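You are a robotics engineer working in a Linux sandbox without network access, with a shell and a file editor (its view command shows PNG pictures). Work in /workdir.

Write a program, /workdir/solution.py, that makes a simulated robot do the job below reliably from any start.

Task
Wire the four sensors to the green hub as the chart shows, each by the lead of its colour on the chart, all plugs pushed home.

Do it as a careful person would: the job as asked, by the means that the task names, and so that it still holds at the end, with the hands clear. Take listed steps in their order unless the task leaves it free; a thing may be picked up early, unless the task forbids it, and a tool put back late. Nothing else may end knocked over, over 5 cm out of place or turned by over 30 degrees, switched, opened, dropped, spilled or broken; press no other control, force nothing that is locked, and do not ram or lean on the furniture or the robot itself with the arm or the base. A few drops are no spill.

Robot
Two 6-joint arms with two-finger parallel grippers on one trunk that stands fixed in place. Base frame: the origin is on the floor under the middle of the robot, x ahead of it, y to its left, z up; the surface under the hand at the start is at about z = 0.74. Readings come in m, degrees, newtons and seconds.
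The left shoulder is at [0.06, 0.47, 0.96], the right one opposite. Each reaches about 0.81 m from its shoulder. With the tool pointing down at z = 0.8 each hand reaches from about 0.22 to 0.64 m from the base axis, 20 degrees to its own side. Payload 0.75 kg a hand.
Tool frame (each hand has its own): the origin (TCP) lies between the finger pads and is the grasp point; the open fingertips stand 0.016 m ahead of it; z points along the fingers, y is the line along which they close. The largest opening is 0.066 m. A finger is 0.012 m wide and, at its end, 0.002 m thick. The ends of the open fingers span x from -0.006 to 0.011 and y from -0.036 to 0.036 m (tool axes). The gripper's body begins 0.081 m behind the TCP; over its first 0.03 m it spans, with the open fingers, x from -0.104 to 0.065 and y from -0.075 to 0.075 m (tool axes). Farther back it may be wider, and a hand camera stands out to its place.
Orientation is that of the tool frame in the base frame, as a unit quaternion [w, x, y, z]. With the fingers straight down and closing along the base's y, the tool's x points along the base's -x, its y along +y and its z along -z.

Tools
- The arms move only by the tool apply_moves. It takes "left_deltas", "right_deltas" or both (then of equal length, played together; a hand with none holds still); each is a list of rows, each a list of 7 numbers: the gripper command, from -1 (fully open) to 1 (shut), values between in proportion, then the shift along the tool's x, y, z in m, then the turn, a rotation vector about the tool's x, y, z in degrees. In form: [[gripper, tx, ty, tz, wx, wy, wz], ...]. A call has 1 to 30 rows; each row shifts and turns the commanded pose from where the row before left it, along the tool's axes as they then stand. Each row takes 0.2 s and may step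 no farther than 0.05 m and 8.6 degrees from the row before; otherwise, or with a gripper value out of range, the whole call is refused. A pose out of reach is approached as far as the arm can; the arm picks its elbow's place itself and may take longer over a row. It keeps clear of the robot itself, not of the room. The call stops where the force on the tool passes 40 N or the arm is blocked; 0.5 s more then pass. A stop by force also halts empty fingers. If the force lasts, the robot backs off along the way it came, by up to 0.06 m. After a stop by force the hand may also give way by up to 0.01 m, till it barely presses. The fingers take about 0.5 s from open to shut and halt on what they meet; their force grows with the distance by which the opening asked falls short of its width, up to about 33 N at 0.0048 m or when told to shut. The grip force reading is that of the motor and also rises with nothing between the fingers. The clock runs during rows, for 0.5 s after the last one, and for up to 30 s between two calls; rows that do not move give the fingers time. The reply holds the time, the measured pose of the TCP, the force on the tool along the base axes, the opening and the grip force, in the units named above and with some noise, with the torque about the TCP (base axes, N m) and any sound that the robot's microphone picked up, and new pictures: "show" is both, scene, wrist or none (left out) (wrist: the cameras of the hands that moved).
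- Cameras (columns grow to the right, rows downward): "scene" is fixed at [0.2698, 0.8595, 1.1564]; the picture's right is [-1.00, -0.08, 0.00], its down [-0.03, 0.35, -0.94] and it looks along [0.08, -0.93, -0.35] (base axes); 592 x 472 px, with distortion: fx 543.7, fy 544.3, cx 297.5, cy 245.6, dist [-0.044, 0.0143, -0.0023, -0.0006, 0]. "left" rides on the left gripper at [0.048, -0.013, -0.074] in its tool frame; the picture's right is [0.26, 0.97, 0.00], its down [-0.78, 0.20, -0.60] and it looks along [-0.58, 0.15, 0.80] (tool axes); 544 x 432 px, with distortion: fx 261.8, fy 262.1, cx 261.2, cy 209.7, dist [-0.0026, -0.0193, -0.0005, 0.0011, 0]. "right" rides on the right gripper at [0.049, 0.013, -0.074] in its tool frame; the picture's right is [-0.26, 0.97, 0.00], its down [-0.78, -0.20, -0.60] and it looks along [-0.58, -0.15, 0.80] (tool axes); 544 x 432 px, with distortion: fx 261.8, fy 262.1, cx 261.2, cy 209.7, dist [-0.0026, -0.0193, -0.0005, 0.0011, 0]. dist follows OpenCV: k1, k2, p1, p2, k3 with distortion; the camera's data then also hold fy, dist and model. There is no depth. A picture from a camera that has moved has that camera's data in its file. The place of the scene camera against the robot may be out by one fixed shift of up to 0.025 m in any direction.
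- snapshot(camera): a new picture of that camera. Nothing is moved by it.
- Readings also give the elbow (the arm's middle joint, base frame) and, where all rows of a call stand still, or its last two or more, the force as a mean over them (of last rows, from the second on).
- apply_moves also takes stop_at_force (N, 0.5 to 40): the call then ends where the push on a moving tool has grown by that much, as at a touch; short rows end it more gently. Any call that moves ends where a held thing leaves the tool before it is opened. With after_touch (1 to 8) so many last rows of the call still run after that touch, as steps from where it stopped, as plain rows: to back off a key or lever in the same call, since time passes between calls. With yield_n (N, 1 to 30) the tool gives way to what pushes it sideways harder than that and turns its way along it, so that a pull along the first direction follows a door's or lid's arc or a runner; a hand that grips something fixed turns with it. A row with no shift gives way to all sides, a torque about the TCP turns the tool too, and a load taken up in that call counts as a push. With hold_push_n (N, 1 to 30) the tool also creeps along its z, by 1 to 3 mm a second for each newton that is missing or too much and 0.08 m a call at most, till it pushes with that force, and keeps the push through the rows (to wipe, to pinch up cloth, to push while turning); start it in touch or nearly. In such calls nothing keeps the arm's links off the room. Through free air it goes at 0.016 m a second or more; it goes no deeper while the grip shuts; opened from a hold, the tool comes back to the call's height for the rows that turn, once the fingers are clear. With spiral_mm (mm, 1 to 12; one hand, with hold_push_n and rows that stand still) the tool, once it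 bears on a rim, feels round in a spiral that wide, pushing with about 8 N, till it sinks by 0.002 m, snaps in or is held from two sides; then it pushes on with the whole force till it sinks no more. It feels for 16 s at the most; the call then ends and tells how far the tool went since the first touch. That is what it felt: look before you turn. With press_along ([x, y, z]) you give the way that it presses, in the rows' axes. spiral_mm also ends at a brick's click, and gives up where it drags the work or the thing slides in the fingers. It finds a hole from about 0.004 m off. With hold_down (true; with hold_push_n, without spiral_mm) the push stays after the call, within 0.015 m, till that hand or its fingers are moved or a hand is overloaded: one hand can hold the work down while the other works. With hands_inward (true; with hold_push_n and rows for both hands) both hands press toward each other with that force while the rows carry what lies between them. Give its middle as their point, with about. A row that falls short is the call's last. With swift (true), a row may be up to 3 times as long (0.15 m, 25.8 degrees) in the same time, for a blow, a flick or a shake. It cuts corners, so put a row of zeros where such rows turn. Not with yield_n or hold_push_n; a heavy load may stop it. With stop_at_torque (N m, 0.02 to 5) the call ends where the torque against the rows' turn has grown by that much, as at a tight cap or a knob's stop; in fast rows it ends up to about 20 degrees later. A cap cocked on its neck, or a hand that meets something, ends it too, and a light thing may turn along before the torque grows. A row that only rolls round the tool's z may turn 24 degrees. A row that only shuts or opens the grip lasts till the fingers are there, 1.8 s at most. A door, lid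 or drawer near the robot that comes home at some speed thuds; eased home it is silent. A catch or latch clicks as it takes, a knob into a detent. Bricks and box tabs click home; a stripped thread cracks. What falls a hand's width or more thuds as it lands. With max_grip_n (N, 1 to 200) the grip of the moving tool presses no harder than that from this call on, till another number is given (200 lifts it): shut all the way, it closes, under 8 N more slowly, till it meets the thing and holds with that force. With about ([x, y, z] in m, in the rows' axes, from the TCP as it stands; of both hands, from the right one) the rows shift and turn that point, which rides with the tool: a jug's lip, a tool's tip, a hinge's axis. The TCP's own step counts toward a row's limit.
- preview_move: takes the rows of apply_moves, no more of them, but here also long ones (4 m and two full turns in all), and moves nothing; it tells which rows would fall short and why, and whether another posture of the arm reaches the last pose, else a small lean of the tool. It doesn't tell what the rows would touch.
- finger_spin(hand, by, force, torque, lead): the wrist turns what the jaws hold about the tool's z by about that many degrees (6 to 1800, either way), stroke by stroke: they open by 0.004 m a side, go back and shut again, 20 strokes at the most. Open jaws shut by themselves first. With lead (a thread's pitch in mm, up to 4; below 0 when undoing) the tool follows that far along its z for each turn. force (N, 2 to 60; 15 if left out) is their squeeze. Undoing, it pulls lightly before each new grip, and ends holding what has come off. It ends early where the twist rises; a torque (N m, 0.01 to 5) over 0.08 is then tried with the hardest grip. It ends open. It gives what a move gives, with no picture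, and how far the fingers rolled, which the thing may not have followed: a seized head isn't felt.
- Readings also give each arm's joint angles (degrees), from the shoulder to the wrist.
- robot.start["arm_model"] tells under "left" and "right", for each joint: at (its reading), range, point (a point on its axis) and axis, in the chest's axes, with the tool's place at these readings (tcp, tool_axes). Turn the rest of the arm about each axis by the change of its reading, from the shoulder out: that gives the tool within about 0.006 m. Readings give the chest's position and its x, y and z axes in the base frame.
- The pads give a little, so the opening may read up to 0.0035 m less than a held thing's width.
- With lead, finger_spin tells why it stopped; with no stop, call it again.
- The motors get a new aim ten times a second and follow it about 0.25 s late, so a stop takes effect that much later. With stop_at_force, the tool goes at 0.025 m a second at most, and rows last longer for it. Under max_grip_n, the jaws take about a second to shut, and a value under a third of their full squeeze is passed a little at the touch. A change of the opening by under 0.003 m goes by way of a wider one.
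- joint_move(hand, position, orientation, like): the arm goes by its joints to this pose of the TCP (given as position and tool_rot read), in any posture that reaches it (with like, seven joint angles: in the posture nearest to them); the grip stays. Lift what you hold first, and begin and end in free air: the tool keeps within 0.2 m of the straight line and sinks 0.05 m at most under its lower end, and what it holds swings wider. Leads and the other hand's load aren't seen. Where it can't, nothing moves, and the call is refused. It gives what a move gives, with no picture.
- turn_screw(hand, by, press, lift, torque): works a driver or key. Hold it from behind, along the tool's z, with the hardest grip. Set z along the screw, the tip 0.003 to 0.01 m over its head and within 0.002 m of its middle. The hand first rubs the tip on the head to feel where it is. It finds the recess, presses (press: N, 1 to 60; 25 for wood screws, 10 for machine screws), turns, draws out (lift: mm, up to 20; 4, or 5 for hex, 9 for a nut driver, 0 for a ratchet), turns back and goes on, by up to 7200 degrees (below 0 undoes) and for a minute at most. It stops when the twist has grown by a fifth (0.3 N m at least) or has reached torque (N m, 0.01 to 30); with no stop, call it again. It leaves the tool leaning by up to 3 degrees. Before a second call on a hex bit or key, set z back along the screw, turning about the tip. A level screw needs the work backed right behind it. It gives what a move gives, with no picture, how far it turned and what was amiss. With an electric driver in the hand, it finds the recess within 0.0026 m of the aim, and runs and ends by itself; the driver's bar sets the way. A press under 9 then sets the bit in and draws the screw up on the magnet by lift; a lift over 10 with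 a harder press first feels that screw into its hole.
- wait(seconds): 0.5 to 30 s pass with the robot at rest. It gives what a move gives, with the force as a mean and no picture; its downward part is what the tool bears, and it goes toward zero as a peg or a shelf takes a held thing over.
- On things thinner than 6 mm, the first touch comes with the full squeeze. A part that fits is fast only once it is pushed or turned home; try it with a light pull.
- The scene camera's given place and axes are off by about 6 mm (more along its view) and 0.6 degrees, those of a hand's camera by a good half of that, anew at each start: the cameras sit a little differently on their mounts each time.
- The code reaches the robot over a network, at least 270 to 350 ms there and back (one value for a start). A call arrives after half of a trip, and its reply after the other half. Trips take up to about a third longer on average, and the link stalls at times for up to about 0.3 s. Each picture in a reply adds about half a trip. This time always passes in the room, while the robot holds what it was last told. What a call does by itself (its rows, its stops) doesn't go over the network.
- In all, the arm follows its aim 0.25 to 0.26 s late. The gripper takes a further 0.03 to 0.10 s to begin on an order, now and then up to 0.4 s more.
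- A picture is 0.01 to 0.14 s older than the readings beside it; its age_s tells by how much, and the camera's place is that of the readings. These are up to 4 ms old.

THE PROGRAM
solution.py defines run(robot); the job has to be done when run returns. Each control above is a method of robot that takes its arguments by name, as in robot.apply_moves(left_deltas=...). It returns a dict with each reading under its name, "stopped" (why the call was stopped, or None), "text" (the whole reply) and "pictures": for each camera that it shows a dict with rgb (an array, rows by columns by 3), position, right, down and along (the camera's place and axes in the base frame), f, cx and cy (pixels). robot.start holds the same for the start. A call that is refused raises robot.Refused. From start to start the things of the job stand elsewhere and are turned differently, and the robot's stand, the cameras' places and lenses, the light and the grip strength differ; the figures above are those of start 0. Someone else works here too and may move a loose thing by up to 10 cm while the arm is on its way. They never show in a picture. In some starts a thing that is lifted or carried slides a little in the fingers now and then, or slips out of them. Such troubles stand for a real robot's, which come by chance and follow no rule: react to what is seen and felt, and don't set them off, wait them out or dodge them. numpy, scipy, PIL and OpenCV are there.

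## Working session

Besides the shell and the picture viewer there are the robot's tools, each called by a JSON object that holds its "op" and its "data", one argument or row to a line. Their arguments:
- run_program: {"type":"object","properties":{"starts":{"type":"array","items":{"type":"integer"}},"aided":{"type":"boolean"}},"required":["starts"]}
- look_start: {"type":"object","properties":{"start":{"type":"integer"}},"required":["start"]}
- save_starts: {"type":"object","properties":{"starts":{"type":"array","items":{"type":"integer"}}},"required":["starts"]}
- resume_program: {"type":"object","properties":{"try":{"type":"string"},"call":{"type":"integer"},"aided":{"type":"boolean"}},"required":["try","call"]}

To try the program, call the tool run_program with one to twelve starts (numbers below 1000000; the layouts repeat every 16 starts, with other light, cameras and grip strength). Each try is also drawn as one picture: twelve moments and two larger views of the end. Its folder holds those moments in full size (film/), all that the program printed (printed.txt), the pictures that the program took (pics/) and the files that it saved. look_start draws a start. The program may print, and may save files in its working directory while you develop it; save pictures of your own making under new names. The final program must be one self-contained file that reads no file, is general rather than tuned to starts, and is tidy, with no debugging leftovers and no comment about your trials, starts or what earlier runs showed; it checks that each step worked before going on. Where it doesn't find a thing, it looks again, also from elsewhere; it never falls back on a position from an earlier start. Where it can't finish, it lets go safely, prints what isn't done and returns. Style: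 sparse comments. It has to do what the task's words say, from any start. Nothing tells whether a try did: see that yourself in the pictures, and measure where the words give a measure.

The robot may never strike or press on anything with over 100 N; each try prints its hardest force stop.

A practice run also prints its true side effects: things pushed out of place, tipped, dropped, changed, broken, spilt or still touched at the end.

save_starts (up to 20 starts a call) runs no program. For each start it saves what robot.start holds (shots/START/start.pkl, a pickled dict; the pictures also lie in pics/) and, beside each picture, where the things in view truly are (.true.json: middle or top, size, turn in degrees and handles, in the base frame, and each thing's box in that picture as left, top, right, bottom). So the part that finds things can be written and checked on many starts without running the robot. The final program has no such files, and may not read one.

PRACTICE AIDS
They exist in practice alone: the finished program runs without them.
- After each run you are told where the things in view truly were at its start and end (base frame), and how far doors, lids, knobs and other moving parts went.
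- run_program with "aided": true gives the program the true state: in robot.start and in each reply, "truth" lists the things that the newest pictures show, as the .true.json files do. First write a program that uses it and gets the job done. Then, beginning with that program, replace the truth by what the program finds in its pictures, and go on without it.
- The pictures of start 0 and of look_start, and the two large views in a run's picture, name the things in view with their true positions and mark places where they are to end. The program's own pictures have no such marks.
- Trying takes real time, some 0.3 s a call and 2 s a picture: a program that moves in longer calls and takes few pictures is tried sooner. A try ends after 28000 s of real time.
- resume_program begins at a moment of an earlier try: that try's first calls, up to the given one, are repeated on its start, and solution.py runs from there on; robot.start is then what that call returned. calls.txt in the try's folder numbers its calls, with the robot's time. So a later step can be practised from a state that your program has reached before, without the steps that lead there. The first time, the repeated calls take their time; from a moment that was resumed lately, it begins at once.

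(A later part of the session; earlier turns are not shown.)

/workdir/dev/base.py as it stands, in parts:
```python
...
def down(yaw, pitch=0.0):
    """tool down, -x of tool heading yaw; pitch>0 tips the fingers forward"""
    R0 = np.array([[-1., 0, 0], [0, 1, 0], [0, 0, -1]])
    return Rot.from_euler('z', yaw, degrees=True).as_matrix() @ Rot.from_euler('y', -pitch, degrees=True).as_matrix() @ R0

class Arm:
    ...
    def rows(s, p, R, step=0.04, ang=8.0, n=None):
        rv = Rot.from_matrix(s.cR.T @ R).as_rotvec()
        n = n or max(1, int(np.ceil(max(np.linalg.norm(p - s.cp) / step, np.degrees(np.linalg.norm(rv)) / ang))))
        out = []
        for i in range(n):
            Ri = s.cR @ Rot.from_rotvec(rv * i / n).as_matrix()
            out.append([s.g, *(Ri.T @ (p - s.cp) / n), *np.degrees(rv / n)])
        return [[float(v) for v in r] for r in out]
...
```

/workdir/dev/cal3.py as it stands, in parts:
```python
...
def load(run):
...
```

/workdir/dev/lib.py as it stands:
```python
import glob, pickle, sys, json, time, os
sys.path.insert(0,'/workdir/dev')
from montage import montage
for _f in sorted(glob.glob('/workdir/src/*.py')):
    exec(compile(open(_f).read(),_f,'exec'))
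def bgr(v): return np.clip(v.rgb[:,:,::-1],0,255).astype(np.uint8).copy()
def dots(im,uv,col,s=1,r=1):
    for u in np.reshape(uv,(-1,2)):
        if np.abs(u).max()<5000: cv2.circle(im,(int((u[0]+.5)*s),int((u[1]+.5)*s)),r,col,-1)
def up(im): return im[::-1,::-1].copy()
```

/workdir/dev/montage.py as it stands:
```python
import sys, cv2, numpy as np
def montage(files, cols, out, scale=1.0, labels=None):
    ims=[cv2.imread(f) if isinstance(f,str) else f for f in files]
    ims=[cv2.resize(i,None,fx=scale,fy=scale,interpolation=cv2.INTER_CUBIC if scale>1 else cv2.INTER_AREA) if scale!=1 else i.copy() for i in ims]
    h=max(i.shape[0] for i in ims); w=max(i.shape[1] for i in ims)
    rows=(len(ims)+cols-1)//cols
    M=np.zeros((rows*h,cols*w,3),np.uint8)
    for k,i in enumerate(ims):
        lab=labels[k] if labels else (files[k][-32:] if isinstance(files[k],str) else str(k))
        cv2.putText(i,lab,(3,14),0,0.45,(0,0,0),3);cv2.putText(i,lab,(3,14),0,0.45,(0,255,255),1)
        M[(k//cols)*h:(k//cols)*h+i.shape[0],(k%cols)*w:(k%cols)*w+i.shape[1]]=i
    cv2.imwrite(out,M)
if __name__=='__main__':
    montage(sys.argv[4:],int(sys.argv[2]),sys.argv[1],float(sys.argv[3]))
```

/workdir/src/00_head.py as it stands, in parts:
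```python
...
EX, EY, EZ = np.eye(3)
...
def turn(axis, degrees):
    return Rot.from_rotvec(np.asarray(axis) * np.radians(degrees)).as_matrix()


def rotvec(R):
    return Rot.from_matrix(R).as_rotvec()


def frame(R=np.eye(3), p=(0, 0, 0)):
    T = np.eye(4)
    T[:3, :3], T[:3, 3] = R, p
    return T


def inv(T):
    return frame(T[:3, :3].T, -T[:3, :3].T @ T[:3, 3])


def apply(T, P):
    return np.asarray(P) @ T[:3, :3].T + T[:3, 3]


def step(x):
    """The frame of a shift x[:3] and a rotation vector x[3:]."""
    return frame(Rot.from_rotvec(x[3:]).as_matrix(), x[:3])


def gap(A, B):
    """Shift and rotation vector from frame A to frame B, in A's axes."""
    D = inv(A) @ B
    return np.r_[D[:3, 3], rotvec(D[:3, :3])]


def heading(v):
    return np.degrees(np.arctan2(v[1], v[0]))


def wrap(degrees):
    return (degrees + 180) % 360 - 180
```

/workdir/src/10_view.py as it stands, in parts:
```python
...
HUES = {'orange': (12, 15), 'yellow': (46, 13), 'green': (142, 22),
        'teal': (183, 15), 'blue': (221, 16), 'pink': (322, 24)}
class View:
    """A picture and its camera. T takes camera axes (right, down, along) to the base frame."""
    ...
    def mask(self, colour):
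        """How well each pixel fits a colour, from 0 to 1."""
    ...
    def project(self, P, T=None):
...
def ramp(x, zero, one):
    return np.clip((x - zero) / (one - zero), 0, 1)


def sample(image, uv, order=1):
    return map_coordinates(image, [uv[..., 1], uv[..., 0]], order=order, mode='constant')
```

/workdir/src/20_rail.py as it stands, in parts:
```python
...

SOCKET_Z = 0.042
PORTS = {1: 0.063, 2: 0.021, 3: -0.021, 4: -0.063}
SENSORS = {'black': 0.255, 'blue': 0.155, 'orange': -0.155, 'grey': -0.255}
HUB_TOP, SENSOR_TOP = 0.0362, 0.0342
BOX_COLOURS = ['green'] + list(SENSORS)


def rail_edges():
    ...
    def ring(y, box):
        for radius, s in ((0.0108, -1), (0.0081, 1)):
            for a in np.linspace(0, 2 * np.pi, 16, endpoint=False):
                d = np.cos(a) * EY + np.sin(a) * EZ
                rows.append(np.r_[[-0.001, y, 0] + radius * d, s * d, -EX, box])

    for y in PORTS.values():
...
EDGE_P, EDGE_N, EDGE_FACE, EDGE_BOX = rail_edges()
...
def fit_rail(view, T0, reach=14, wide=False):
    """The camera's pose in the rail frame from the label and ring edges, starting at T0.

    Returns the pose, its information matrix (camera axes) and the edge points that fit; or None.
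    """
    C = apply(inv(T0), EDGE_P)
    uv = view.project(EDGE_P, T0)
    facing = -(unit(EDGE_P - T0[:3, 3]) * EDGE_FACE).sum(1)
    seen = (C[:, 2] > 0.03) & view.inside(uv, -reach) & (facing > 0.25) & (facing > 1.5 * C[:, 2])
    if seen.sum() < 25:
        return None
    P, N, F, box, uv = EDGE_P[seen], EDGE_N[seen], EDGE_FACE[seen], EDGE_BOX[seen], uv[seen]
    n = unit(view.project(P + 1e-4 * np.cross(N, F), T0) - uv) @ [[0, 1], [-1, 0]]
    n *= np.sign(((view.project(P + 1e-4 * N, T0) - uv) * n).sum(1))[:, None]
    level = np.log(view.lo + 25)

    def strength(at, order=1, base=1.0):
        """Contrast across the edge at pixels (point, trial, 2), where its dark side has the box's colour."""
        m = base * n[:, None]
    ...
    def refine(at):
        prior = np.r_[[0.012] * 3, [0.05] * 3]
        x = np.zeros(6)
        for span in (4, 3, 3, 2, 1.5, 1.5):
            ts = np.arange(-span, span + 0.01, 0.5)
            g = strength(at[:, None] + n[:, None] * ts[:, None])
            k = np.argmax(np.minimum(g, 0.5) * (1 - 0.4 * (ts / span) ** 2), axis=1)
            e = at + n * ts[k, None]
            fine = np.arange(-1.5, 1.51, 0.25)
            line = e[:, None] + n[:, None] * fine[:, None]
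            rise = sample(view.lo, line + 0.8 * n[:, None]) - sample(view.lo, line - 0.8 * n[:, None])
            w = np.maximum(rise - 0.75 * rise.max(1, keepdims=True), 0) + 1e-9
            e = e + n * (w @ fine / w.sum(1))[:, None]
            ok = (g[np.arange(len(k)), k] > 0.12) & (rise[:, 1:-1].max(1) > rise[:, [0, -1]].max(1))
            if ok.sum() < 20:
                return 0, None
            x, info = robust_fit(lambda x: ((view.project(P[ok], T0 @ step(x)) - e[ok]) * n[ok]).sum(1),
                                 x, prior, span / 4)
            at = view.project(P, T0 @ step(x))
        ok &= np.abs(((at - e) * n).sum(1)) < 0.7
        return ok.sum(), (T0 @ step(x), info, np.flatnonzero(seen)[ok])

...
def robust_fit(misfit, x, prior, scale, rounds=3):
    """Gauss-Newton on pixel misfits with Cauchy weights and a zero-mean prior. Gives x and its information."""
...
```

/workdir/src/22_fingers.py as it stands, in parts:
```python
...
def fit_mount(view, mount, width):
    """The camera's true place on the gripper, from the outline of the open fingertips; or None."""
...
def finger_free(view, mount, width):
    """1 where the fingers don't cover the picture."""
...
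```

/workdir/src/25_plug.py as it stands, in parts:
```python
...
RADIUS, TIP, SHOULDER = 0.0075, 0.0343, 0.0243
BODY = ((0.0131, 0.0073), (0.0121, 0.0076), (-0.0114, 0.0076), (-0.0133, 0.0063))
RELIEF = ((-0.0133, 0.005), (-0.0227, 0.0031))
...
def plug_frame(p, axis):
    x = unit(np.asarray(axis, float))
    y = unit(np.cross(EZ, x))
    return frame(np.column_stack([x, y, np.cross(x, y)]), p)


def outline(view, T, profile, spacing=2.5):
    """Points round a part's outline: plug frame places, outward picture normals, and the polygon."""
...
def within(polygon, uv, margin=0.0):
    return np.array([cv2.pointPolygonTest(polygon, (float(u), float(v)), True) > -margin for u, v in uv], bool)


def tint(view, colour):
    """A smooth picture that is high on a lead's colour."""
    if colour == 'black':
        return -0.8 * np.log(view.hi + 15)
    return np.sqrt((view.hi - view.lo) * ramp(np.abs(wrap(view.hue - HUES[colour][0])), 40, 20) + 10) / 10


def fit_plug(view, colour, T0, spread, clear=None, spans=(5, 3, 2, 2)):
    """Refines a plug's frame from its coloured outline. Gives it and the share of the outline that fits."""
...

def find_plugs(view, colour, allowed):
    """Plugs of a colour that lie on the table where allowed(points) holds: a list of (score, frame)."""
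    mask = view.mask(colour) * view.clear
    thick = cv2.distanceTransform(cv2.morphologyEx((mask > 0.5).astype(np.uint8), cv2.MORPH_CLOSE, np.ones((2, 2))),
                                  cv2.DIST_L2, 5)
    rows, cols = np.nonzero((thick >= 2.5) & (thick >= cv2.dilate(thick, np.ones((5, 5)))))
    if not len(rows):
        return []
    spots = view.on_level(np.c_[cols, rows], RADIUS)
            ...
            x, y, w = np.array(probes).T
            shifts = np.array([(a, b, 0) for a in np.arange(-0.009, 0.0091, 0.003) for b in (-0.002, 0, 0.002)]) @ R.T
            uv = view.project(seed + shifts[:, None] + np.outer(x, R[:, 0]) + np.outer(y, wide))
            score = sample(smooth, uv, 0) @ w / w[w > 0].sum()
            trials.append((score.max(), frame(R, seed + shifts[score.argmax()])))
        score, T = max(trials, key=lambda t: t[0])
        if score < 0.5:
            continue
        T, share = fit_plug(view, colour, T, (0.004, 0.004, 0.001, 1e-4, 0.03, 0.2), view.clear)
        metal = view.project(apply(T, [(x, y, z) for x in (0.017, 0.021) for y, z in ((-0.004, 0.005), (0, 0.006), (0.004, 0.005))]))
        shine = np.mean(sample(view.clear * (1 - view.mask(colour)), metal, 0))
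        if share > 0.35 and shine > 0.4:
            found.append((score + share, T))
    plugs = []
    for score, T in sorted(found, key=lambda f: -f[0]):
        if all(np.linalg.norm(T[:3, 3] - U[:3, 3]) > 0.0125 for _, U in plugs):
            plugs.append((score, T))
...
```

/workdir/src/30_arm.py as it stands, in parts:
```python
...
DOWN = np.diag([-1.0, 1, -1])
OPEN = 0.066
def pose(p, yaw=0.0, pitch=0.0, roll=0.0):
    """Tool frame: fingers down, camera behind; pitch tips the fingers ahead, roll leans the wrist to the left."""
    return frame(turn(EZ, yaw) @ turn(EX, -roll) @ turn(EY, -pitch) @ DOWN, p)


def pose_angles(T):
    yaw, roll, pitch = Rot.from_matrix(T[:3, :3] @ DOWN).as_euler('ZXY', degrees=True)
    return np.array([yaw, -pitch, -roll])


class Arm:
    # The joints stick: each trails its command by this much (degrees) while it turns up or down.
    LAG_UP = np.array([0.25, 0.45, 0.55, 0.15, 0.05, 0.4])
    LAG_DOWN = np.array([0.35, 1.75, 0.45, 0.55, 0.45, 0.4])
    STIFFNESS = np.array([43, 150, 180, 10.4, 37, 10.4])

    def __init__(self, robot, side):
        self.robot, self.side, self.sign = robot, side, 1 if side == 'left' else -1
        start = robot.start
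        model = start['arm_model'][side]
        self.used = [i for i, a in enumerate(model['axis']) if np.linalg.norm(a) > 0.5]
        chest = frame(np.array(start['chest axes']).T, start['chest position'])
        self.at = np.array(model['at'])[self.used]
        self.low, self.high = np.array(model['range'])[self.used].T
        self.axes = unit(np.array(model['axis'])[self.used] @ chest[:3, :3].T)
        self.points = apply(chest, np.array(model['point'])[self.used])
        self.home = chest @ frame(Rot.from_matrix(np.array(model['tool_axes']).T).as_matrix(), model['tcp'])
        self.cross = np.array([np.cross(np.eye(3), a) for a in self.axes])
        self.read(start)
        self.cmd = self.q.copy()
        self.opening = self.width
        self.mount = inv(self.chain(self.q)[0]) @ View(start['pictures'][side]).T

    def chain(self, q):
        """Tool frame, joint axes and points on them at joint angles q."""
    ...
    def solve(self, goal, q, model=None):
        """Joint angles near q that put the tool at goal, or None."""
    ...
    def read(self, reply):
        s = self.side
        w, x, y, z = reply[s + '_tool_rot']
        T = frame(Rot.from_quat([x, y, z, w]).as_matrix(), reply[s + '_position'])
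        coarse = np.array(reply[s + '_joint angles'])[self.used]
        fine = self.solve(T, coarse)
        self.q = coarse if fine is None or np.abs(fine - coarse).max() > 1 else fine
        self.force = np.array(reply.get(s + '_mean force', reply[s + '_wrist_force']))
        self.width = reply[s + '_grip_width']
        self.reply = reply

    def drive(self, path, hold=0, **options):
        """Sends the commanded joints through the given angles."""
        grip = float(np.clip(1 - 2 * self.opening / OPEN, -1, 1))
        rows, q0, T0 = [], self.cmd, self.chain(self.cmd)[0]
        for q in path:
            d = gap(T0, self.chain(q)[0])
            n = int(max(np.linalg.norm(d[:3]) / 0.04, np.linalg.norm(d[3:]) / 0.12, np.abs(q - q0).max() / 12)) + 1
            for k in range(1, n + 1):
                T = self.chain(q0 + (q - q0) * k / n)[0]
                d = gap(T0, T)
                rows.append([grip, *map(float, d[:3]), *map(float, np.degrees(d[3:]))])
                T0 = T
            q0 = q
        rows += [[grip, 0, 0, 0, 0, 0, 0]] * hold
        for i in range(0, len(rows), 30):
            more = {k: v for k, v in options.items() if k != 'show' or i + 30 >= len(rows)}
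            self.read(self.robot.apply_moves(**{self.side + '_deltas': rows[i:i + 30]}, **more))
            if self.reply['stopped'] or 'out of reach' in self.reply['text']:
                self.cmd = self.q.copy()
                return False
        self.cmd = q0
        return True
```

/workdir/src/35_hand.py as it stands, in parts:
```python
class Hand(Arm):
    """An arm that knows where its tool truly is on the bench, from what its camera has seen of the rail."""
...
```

View /workdir/out/a.png

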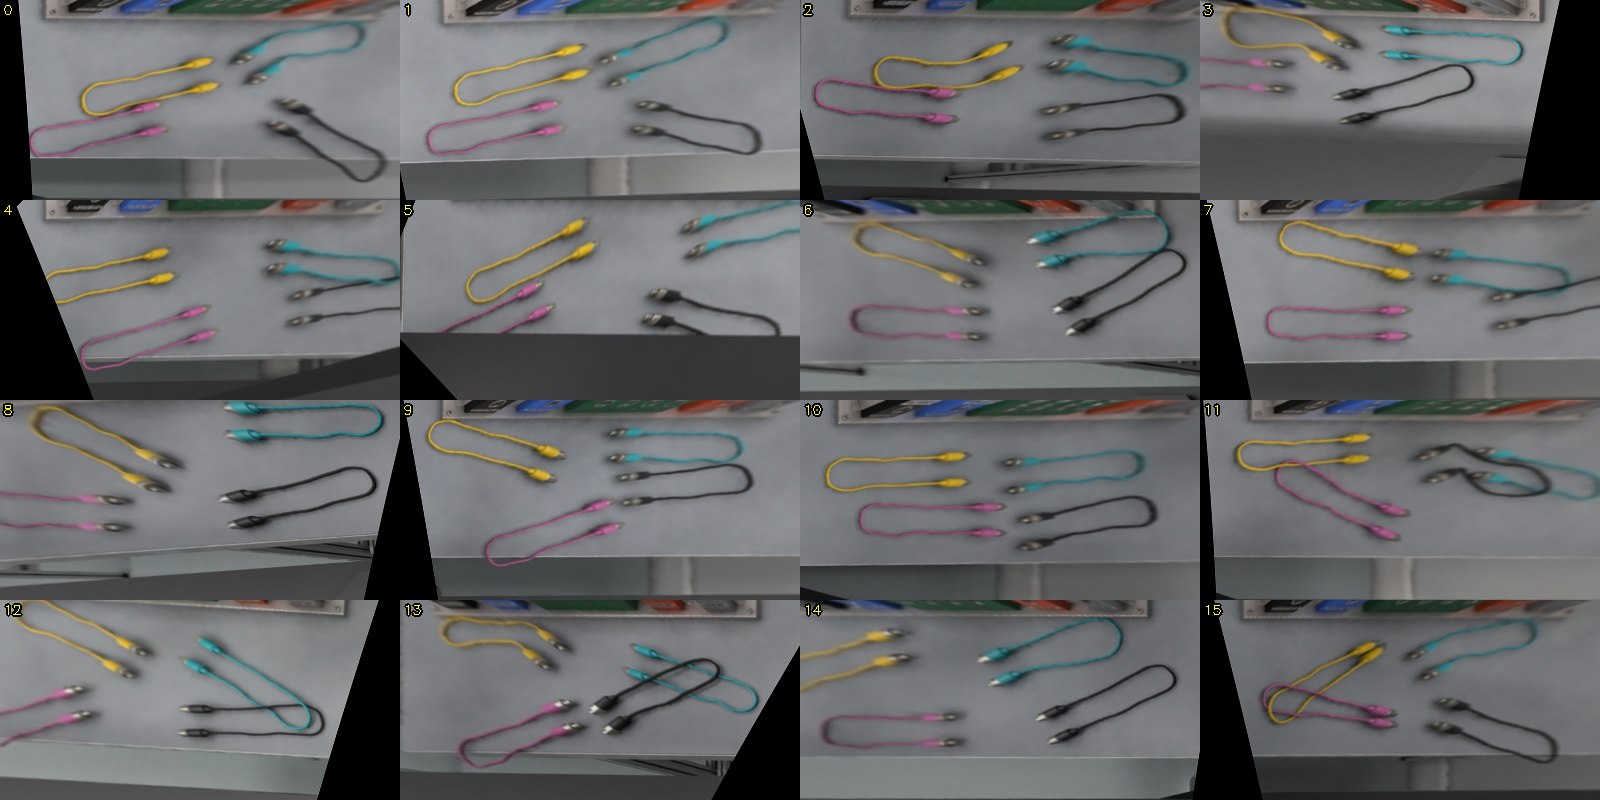

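```bash
cd /workdir && python3 - <<'E'
s=open('src/20_rail.py').read()
s=s.replace("""        for radius, s in ((0.0108, -1), (0.0081, 1)):
            for a in np.linspace(0, 2 * np.pi, 16, endpoint=False):
                d = np.cos(a) * EY + np.sin(a) * EZ
                rows.append(np.r_[[-0.001, y, 0] + radius * d, s * d, -EX, box])
""","""        for x, radius, s, kind in ((-0.001, 0.0108, -1, box), (-0.001, 0.0081, 1, box), (0, 0.0043, 1, HOLE)):
            for a in np.linspace(0, 2 * np.pi, 16, endpoint=False):
                d = np.cos(a) * EY + np.sin(a) * EZ
                rows.append(np.r_[[x, y, 0] + radius * d, s * d, -EX, kind])
""")
s=s.replace("BOX_COLOURS = ['green'] + list(SENSORS)\n","BOX_COLOURS = ['green'] + list(SENSORS)\nHOLE = -1\n")
s=s.replace("""(facing > 1.5 * C[:, 2])
    if seen.sum() < 25:""","""(facing > 1.5 * C[:, 2])
    seen &= ((EDGE_BOX != HOLE) | (C[:, 2] < 0.22 * facing)) & (wide | (sample(view.clear, uv, 0) > 0))
    if seen.sum() < 20:""")
s=s.replace("if ok.sum() < 20:\n                return 0, None","if ok.sum() < 15:\n                return 0, None")
open('src/20_rail.py','w').write(s)

s=open('src/25_plug.py').read()
s=s.replace("BODY = ((0.0131, 0.0073), (0.0121, 0.0076), (-0.0114, 0.0076), (-0.0133, 0.0063))","BODY = ((0.0131, 0.0072), (0.0121, RADIUS), (-0.0114, RADIUS), (-0.0133, 0.0062))")
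a=s.index('def tint'); b=s.index('def find_plugs')
s=s[:a]+'''def fit_plug(view, colour, T0, spread, held=False, spans=(5, 3, 2, 2)):
    """Refines a plug's frame from its coloured outline. Gives it and the share of the outline that fits."""
    if colour == 'black':
        tint, fine = -0.8 * np.log(view.hi + 15), -view.hi
    else:
        fine = (view.hi - view.lo) * ramp(np.abs(wrap(view.hue - HUES[colour][0])), 40, 20)
        tint = np.sqrt(fine + 10) / 10
    T, x = T0, np.zeros(7)
    for span in spans:
        (Pb, nb, body), (Pr, nr, relief) = outline(view, T, BODY), outline(view, T, RELIEF)
        kb = ~within(relief, view.project(apply(T, Pb)), 1) & ~(held & (np.abs(Pb[:, 0]) < 0.009))
        kr = ~within(body, view.project(apply(T, Pr)), 1) & (Pr[:, 0] > -0.022)
        P, n = np.vstack([Pb[kb], Pr[kr]]), np.vstack([nb[kb], nr[kr]])
        at = view.project(apply(T, P))
        ts = np.arange(-span, span + 0.01, 0.25)
        line = at[:, None] + n[:, None] * ts[:, None]
        g, drop = (sample(image, line - n[:, None]) - sample(image, line + n[:, None]) for image in (tint, fine))
        g *= ramp(sample(view.mask(colour), line - 2.5 * n[:, None]), 0, 0.4)
        if not held:
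            g *= sample(view.clear, line, 0)
        k = np.argmax(g * (1 - 0.3 * (ts / span) ** 2), axis=1)
        drop *= np.abs(ts - ts[k, None]) < 1.6
        w = np.maximum(drop - 0.75 * drop.max(1, keepdims=True), 0) + 1e-9
        ok, e = g[np.arange(len(k)), k] > 0.1, at + n * (w @ ts / w.sum(1))[:, None]
        if ok.sum() < 8:
            return T0, 0.0
        # x[6]: light and blur make an outline seem to swell or shrink all round
        x, _ = robust_fit(lambda x: ((view.project(apply(T0 @ step(x[:6]), P[ok])) - e[ok]) * n[ok]).sum(1) + x[6],
                          x, np.r_[spread, 0.3], span / 3)
        T = T0 @ step(x[:6])
    miss = np.abs(((view.project(apply(T, P)) - e) * n).sum(1) + x[6])
    view.swell = x[6]
    return T, float(np.mean(ok & (miss < 1.3)))


'''+s[b:]
s=s.replace("(0.004, 0.004, 0.001, 1e-4, 0.03, 0.2), view.clear)","(0.004, 0.004, 0.001, 1e-4, 0.03, 0.2))")
open('src/25_plug.py','w').write(s)
E
cat > /tmp/a.py <<'E'
exec(open('/workdir/dev/lib.py').read())
np.set_printoptions(precision=1,suppress=True,linewidth=150)
vs = pickle.load(open('runs/007_start0/views.pkl','rb'))
for i,col,p,tilt in ((4,'yellow',None,0),(5,'yellow',None,0),(25,'black',None,0),(26,'black',None,0),(27,'black',[4.9,0,11.1],15.3),(29,'black',[4.9,0,11.1],15.3),(30,'black',[4.9,0,11.1],15.3),(32,'black',[4.9,0,11.1],15.3),(6,'yellow',[2.5,0,11.2],22),(9,'yellow',[2.5,0,11.2],22),(11,'yellow',[2.5,0,11.2],22),(14,'yellow',[2.5,0,11.2],22)):
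    d=vs[i]; v=View(d['pic']); v.T=frame(p=[0,0,-.0015])@d['T']; v.clear=finger_free(v,d['lens'],d['width'])
    f=fit_rail(v,v.T,8); n=0
    if f is not None:
        n=len(f[2]); T,info,_=f; v.T=v.T@step(np.linalg.solve(info + np.diag(1 / Hand.SCATTER ** 2), info @ gap(v.T, T)))
    tool=v.T@inv(d['eye']); o=''
    for zs in (0.001,0.01):
        if p is None:
            T=max(find_plugs(v,col,lambda P:P[:,0]<0),key=lambda f:f[1][0,3])[1]; T,sh=fit_plug(v,col,plug_frame([T[0,3],T[1,3],RADIUS],[T[0,0],T[1,0],0]),(.004,.004,zs,1e-4,.1,.2))
        else:
            held=frame(turn(EY,tilt)@DOWN,np.array(p)/1e3)
            T,sh=fit_plug(v,col,tool@held,(0.003,0.001,zs,1e-4,0.1,0.015),True)
        o+=f"| z {(apply(T,[.0058,0,0])[2]+.74):.4f} tilt {np.degrees(T[2,0]):.1f} sh {sh:.2f} sw {v.swell:.2f} {(inv(tool)@T)[:3,3]*1e3}"
    print(i,n,o,[(t['centre'][2],t['tilt']) for t in d['truth'] if t['name']==col+' plug'][-1])
E
python3 /tmp/a.py
```

```text
4 111 | z 0.7470 tilt -0.9 sh 1.00 sw -0.23 [20.4 -0.8 57.1]| z 0.7456 tilt 0.5 sh 1.00 sw -0.08 [19.9 -0.7 59. ] (0.748, 90)
5 76 | z 0.7470 tilt -0.6 sh 1.00 sw -0.20 [ 8.7  0.6 31.4]| z 0.7459 tilt 0.5 sh 1.00 sw -0.06 [ 8.1  0.8 32.9] (0.748, 90)
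25 112 | z 0.7467 tilt -2.2 sh 1.00 sw -0.32 [18.2  2.7 57.8]| z 0.7448 tilt -0.2 sh 1.00 sw -0.08 [17.7  2.5 60. ] (0.747, 90)
26 124 | z 0.7462 tilt -2.5 sh 0.99 sw -0.41 [10.5  2.  30.9]| z 0.7446 tilt -0.4 sh 0.98 sw -0.11 [ 9.8  1.8 33. ] (0.747, 90)
27 77 | z 0.7872 tilt 0.5 sh 0.98 sw -0.14 [ 6.9  0.1 11.1]| z 0.7868 tilt 1.6 sh 0.98 sw -0.06 [ 6.6 -0.  11.7] (0.789, 89)
29 57 | z 0.7835 tilt 2.2 sh 0.97 sw -0.19 [ 7.1  0.1 11.3]| z 0.7829 tilt 3.5 sh 0.93 sw -0.07 [ 6.8 -0.  12.1] (0.784, 93)
30 58 | z 0.7838 tilt 1.9 sh 0.97 sw -0.18 [ 7.1  0.2 11.2]| z 0.7833 tilt 3.1 sh 0.97 sw -0.06 [ 6.8  0.1 12. ] (0.785, 93)
32 24 | z 0.7863 tilt 2.5 sh 0.97 sw -0.20 [ 7.   0.2 11.3]| z 0.7857 tilt 3.7 sh 0.95 sw -0.06 [ 6.7  0.1 12.2] (0.787, 94)
6 112 | z 0.7954 tilt 0.5 sh 1.00 sw -0.03 [ 0.8  0.9 11.4]| z 0.7960 tilt -0.7 sh 1.00 sw -0.10 [ 1.3  0.7 10.4] (0.797, 90)
9 130 | z 0.7822 tilt 0.4 sh 1.00 sw -0.03 [ 0.8  0.9 11.4]| z 0.7830 tilt -1.3 sh 1.00 sw -0.08 [ 1.4  0.7 10.1] (0.783, 89)
11 82 | z 0.7816 tilt 0.4 sh 1.00 sw -0.02 [ 1.   0.9 11.3]| z 0.7823 tilt -1.2 sh 1.00 sw -0.08 [ 1.5  0.7 10.1] (0.782, 89)
14 55 | z 0.7785 tilt 7.4 sh 1.00 sw 0.05 [ 0.9  0.9 11. ]| z 0.7794 tilt 5.6 sh 1.00 sw -0.06 [1.7 0.7 9.5] (0.779, 96)
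```

```bash
cd /workdir && df -h . | tail -1 && du -sh runs/007_start0 && sed -i 's/^SOCKET_Z = 0.042$/SOCKET_Z = 0.0427/' src/20_rail.py && sed -i '/view.swell = x\[6\]/d' src/25_plug.py && python3 - <<'E'
s=open('src/30_arm.py').read()
a=s.index("    # The joints stick"); b=s.index("    def __init__")
s=s[:a]+'''    """Kinematics and commands of one arm, in the base frame as its motors read it."""

'''+s[b:]
a=s.index("    def drive(")
s=s[:a]+'''    def drive(self, path=(), hold=1, ease=True, **options):
        """Sends the commanded joints through the given angles. False if the robot stopped short."""
        qs = [self.cmd]
        for q in path:
            qs += list(np.linspace(qs[-1], q, int(np.abs(q - qs[-1]).max() / 4) + 2)[1:])
        Ts = [self.chain(q)[0] for q in qs]
        gaps = np.reshape([gap(A, B) for A, B in zip(Ts, Ts[1:])], (-1, 2, 3))
        run = np.r_[0, np.cumsum((np.linalg.norm(gaps, axis=2) / [0.04, 0.12]).max(1) + 1e-6)]
        # Slowing to the end keeps the joints from coasting past their usual lag.
        marks, stride = [run[-1]], 0.025 if ease else 0.2
        while marks[0] > 1.3 * stride:
            marks.insert(0, marks[0] - min(stride, max(0.3, 0.55 * marks[0])))
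            stride = min(2.2 * stride, 0.9) if ease else stride
        grip, rows, T0 = float(np.clip(1 - 2 * self.opening / OPEN, -1, 1)), [], Ts[0]
        for mark in marks if path else ():
            T = self.chain(np.array([np.interp(mark, run, column) for column in np.transpose(qs)]))[0]
            d, T0 = gap(T0, T), T
            rows.append([grip, *map(float, d[:3]), *map(float, np.degrees(d[3:]))])
        rows += [[grip, 0, 0, 0, 0, 0, 0]] * hold
        for i in range(0, len(rows), 30):
            last = options if i + 30 >= len(rows) else {}
            self.read(self.robot.apply_moves(**{self.side + '_deltas': rows[i:i + 30]}, **last))
            if self.reply['stopped'] or 'out of reach' in self.reply['text']:
                self.cmd = self.q.copy()
                return False
        self.cmd = qs[-1]
        return True
'''
s=s.replace("        self.force = np.array(reply.get(s + '_mean force', reply[s + '_wrist_force']))\n","        self.force = np.array(reply[s + '_wrist_force'])\n")
open('src/30_arm.py','w').write(s)
E
cat > src/35_hand.py <<'E'


class Trouble(Exception):
    """A step that did not work."""


class Hand(Arm):
    """An arm that knows where its tool truly is on the bench, from what its camera has seen of the rail."""

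    # Unknowns: joint zeros, camera mount (shift, turn), base on the bench (x, y, z, yaw).
    SPREAD = np.r_[0.01, 0.006, 0.008, 0.04, 0.04, 0.05, [0.0007] * 3, [0.004] * 3, 0.02, 0.02, 0.004, 0.04]
    SCATTER = np.r_[[0.001] * 3, [0.005] * 3]
    # A joint trails its command by BIAS + SLACK (degrees) while it turns up, by BIAS - SLACK while it turns down.
    BIAS = np.array([0, -0.6, 0.05, -0.2, -0.2, 0])
    SLACK = np.array([0.15, 1.2, 0.45, 0.35, 0.25, 0.4])
    STIFFNESS = np.array([150, 300, 380, 50, 100, 30])

    def __init__(self, robot, side, bench):
        super().__init__(robot, side)
        self.base0 = inv(bench)
        self.lens = fit_mount(View(robot.start['pictures'][side]), self.mount, self.width)
        self.sights, self.held = [], None
        self.bias, self.way = self.BIAS.copy(), np.zeros(6)
        self.adopt(np.zeros(len(self.SPREAD)))

    def adopt(self, x):
        self.errors = x
        self.zeros = np.degrees(x[:6])
        self.eye = self.lens @ step(x[6:12])
        self.base = step(np.r_[x[12:15], 0, 0, x[15]]) @ self.base0
        self.local = np.eye(4)

    def true_chain(self, q):
        T, axes, points = self.chain(q + self.zeros)
        B = self.local @ self.base
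        return B @ T, axes @ B[:3, :3].T, apply(B, points)

    def tool(self):
        return self.true_chain(self.q)[0]

    def learn(self, q, T, info):
        weight = np.linalg.inv(np.linalg.inv(info + np.eye(6)) + np.diag(self.SCATTER ** 2))
        self.sights = self.sights[:12] + self.sights[12:][-15:] + [(q, inv(T), np.linalg.cholesky(weight).T)]

        def misfit(x):
            self.adopt(x)
            D = np.array([Ti @ self.base @ self.chain(q + self.zeros)[0] @ self.eye for q, Ti, _ in self.sights])
            d = np.c_[D[:, :3, 3], rotvec(D[:, :3, :3])]
            return np.r_[np.concatenate([s[2] @ e for s, e in zip(self.sights, d)]), x / self.SPREAD]

        self.adopt(least_squares(misfit, self.errors, x_scale=self.SPREAD, loss='soft_l1', f_scale=2, max_nfev=6).x)

    def see(self, learn=True):
        """The newest picture of this hand, placed on the bench by the rail where it shows."""
        if self.side not in (self.reply.get('pictures') or {}):
            self.drive(show='wrist')
        view = View(self.reply['pictures'][self.side])
        q = self.solve(view.T @ inv(self.mount), self.q)
        if q is not None and np.abs(q - self.q).max() < 1:
            self.q = q
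        view.T = self.tool() @ self.eye
        free = finger_free(view, self.lens, self.width)
        view.clear = free.copy()
        if self.held is not None:
            hide_plug(view, self.tool() @ self.held)
        rough = len(self.sights) < 2
        fit = fit_rail(view, view.T, 36 if rough else 12, rough)
        view.anchored = fit is not None and len(fit[2]) >= (100 if rough else 28)
        if view.anchored and len(fit[2]) < 60:
            view.anchored = np.abs(view.project(EDGE_P[fit[2]], fit[0]) - view.project(EDGE_P[fit[2]])).mean() < 4
        if view.anchored:
            T, info, view.edges = fit
            self.local = np.eye(4)
            if learn:
                self.learn(self.q, T, info)
            guess = self.tool() @ self.eye
            view.T = guess @ step(np.linalg.solve(info + np.diag(1 / self.SCATTER ** 2), info @ gap(guess, T)))
            self.local = view.T @ inv(guess)
        view.clear = free
        return view

    def joints(self, T, q=None):
        """Joint angles for the tool pose T, sought from q or from the usual posture; None if out of reach."""
        if q is None:
            shoulder = apply(self.base, self.points[0])
            out = heading(T[:3, 3] - shoulder) + heading(self.base[0, :3] * [1, -1, 1]) * -1
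            waist = -self.sign * out
            roll = waist + self.sign * self.unwrapped(pose_angles(T)[0])
            q = np.array([waist, 30, 90, 0, 45, roll])
        q = self.solve(T, np.clip(q, self.low, self.high), self.true_chain)
        return None if q is None or self.room(q) < 0 else q

    def unwrapped(self, yaw):
        return wrap(yaw + 45 * self.sign) - 45 * self.sign

    def room(self, q):
        """Degrees left before a joint's end or a stretched elbow or wrist."""
        return min((q - self.low).min() - 3, (self.high - q).min() - 3, q[2] - 20, q[4] - 5)

    def route(self, T):
        """Joint angles along the way to T: a straight one where the arm can follow it."""
        T0, q, path = self.tool(), self.q, []
        a0, a1 = pose_angles(T0), pose_angles(T)
        for a in (a0, a1):
            a[0] = self.unwrapped(a[0])
        shift = T[:3, 3] - T0[:3, 3]
        n = int(max(np.linalg.norm(shift) / 0.02, np.abs(a1 - a0).max() / 6)) + 1
        for k in range(1, n + 1):
            found = self.joints(pose(T0[:3, 3] + shift * k / n, *(a0 + (a1 - a0) * k / n)), q)
            if found is None and k == n:
                found = self.joints(T)
                if found is None:
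                    raise Trouble(f'the {self.side} hand cannot reach {T[:3, 3].round(3)}')
            if found is not None:
                path.append(q := found)
        return path

    def go(self, T, free=True, **options):
        """Moves the tool to T, commanding each joint as far ahead as it trails."""
        path, q0, orders = self.route(T), self.q, []
        for q in path:
            self.way = np.where(np.abs(q - q0) > 0.03, np.sign(q - q0), self.way)
            orders += [p + self.bias + self.way * self.SLACK for p in ((q,) if orders else (q0, q))]
            q0 = q
        if not self.drive(orders, **options):
            raise Trouble(f'the {self.side} hand was stopped on its way')
        if free:
            self.bias = np.clip(self.bias + q0 - self.q, self.BIAS - 0.9, self.BIAS + 0.9)

    def press(self, T, force, point, **options):
        """Commands the pose T and, beyond it, as much as the soft joints need to exert force at point."""
        q = self.solve(T, self.q, self.true_chain)
        if q is None:
            raise Trouble(f'the {self.side} hand cannot reach {T[:3, 3].round(3)}')
        _, axes, points = self.true_chain(q)
        torque = np.cross(axes, point - points) @ force
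        goal = q + self.bias + self.way * self.SLACK + np.degrees(torque / self.STIFFNESS)
        return self.drive([np.clip(goal, self.low + 0.5, self.high - 0.5)], ease=False, **options)

    def grasp(self, opening, **options):
        self.opening = opening
        return self.drive(hold=4, **options)
E
cat >> src/25_plug.py <<'E'


def hide_plug(view, T):
    """Takes a plug's silhouette out of the picture's clear part."""
    if apply(inv(view.T), T[:3, 3])[2] > 0.05:
        hull = outline(view, T, ((TIP + 0.001, 0.005), (SHOULDER, 0.009), (-0.014, 0.009), (-0.025, 0.005)))[2]
        cv2.fillConvexPoly(view.clear, np.round(hull).astype(np.int32), 0)
E
cat > /tmp/a.py <<'E'
exec(open('/workdir/dev/lib.py').read())
np.set_printoptions(precision=1,suppress=True,linewidth=150)
class Rb: pass
r=Rb(); r.start=pickle.load(open('shots/0/start.pkl','rb')); G=pickle.load(open('dev/G.pkl','rb'))[0]
for s in ('left','right'):
    h=Hand(r,s,G); print(h.low,h.high,h.q,h.points[0])
    for yaw in (-200,-150,-90,0,60,110):
        T=pose([-.2,h.sign*.1-.08,.02],h.sign*yaw,5); t=time.time(); q=h.joints(T); print(yaw,q,round(time.time()-t,4), heading(T[:3,3]-apply(h.base,h.points[0])).round(1))
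E
python3 /tmp/a.py
```

```text
/dev/vda        252G  2.9G   79G   4% /
82M	runs/007_start0
[-175. -104.    2. -175. -105. -175.] [175.  70. 178. 175. 126. 175.] [ 49.3   1.7  78.1  -0.  100.8  49.3] [0.1 0.5 0.9]
-200 [  51.    42.9   84.     3.1   57.4 -149.8] 0.0012 -53.1
-150 [  50.    41.    87.8    6.2   52.1 -102.9] 0.0007 -53.1
-90 [ 50.8  38.7  92.6   4.3  44.9 -41.2] 0.0006 -53.1
0 [53.8 39.2 91.5 -5.6 46.6 58.5] 0.0006 -53.1
60 [ 54.   41.8  86.3  -5.5  54.2 118.3] 0.0009 -53.1
110 [ 52.7  43.2  83.3  -1.6  58.2 164.6] 0.0012 -53.1
[-175. -104.    2. -175. -105. -175.] [175.  70. 178. 175. 126. 175.] [53.7 25.  70.  -0.  85.6 53.6] [ 0.1 -0.5  0.9]
-200 [  50.2   42.5   84.9    2.9   57.  -152.5] 0.0009 50.3
-150 [  49.2   40.7   88.5    6.2   52.  -105.7] 0.0007 50.3
-90 [ 49.9  38.3  93.4   4.6  44.7 -44.4] 0.0007 50.3
0 [52.9 38.6 92.7 -5.4 45.7 55.6] 0.0007 50.3
60 [ 53.2  41.1  87.6  -5.7  53.3 115.7] 0.0006 50.3
110 [ 51.9  42.7  84.5  -1.9  57.6 162. ] 0.0006 50.3
```

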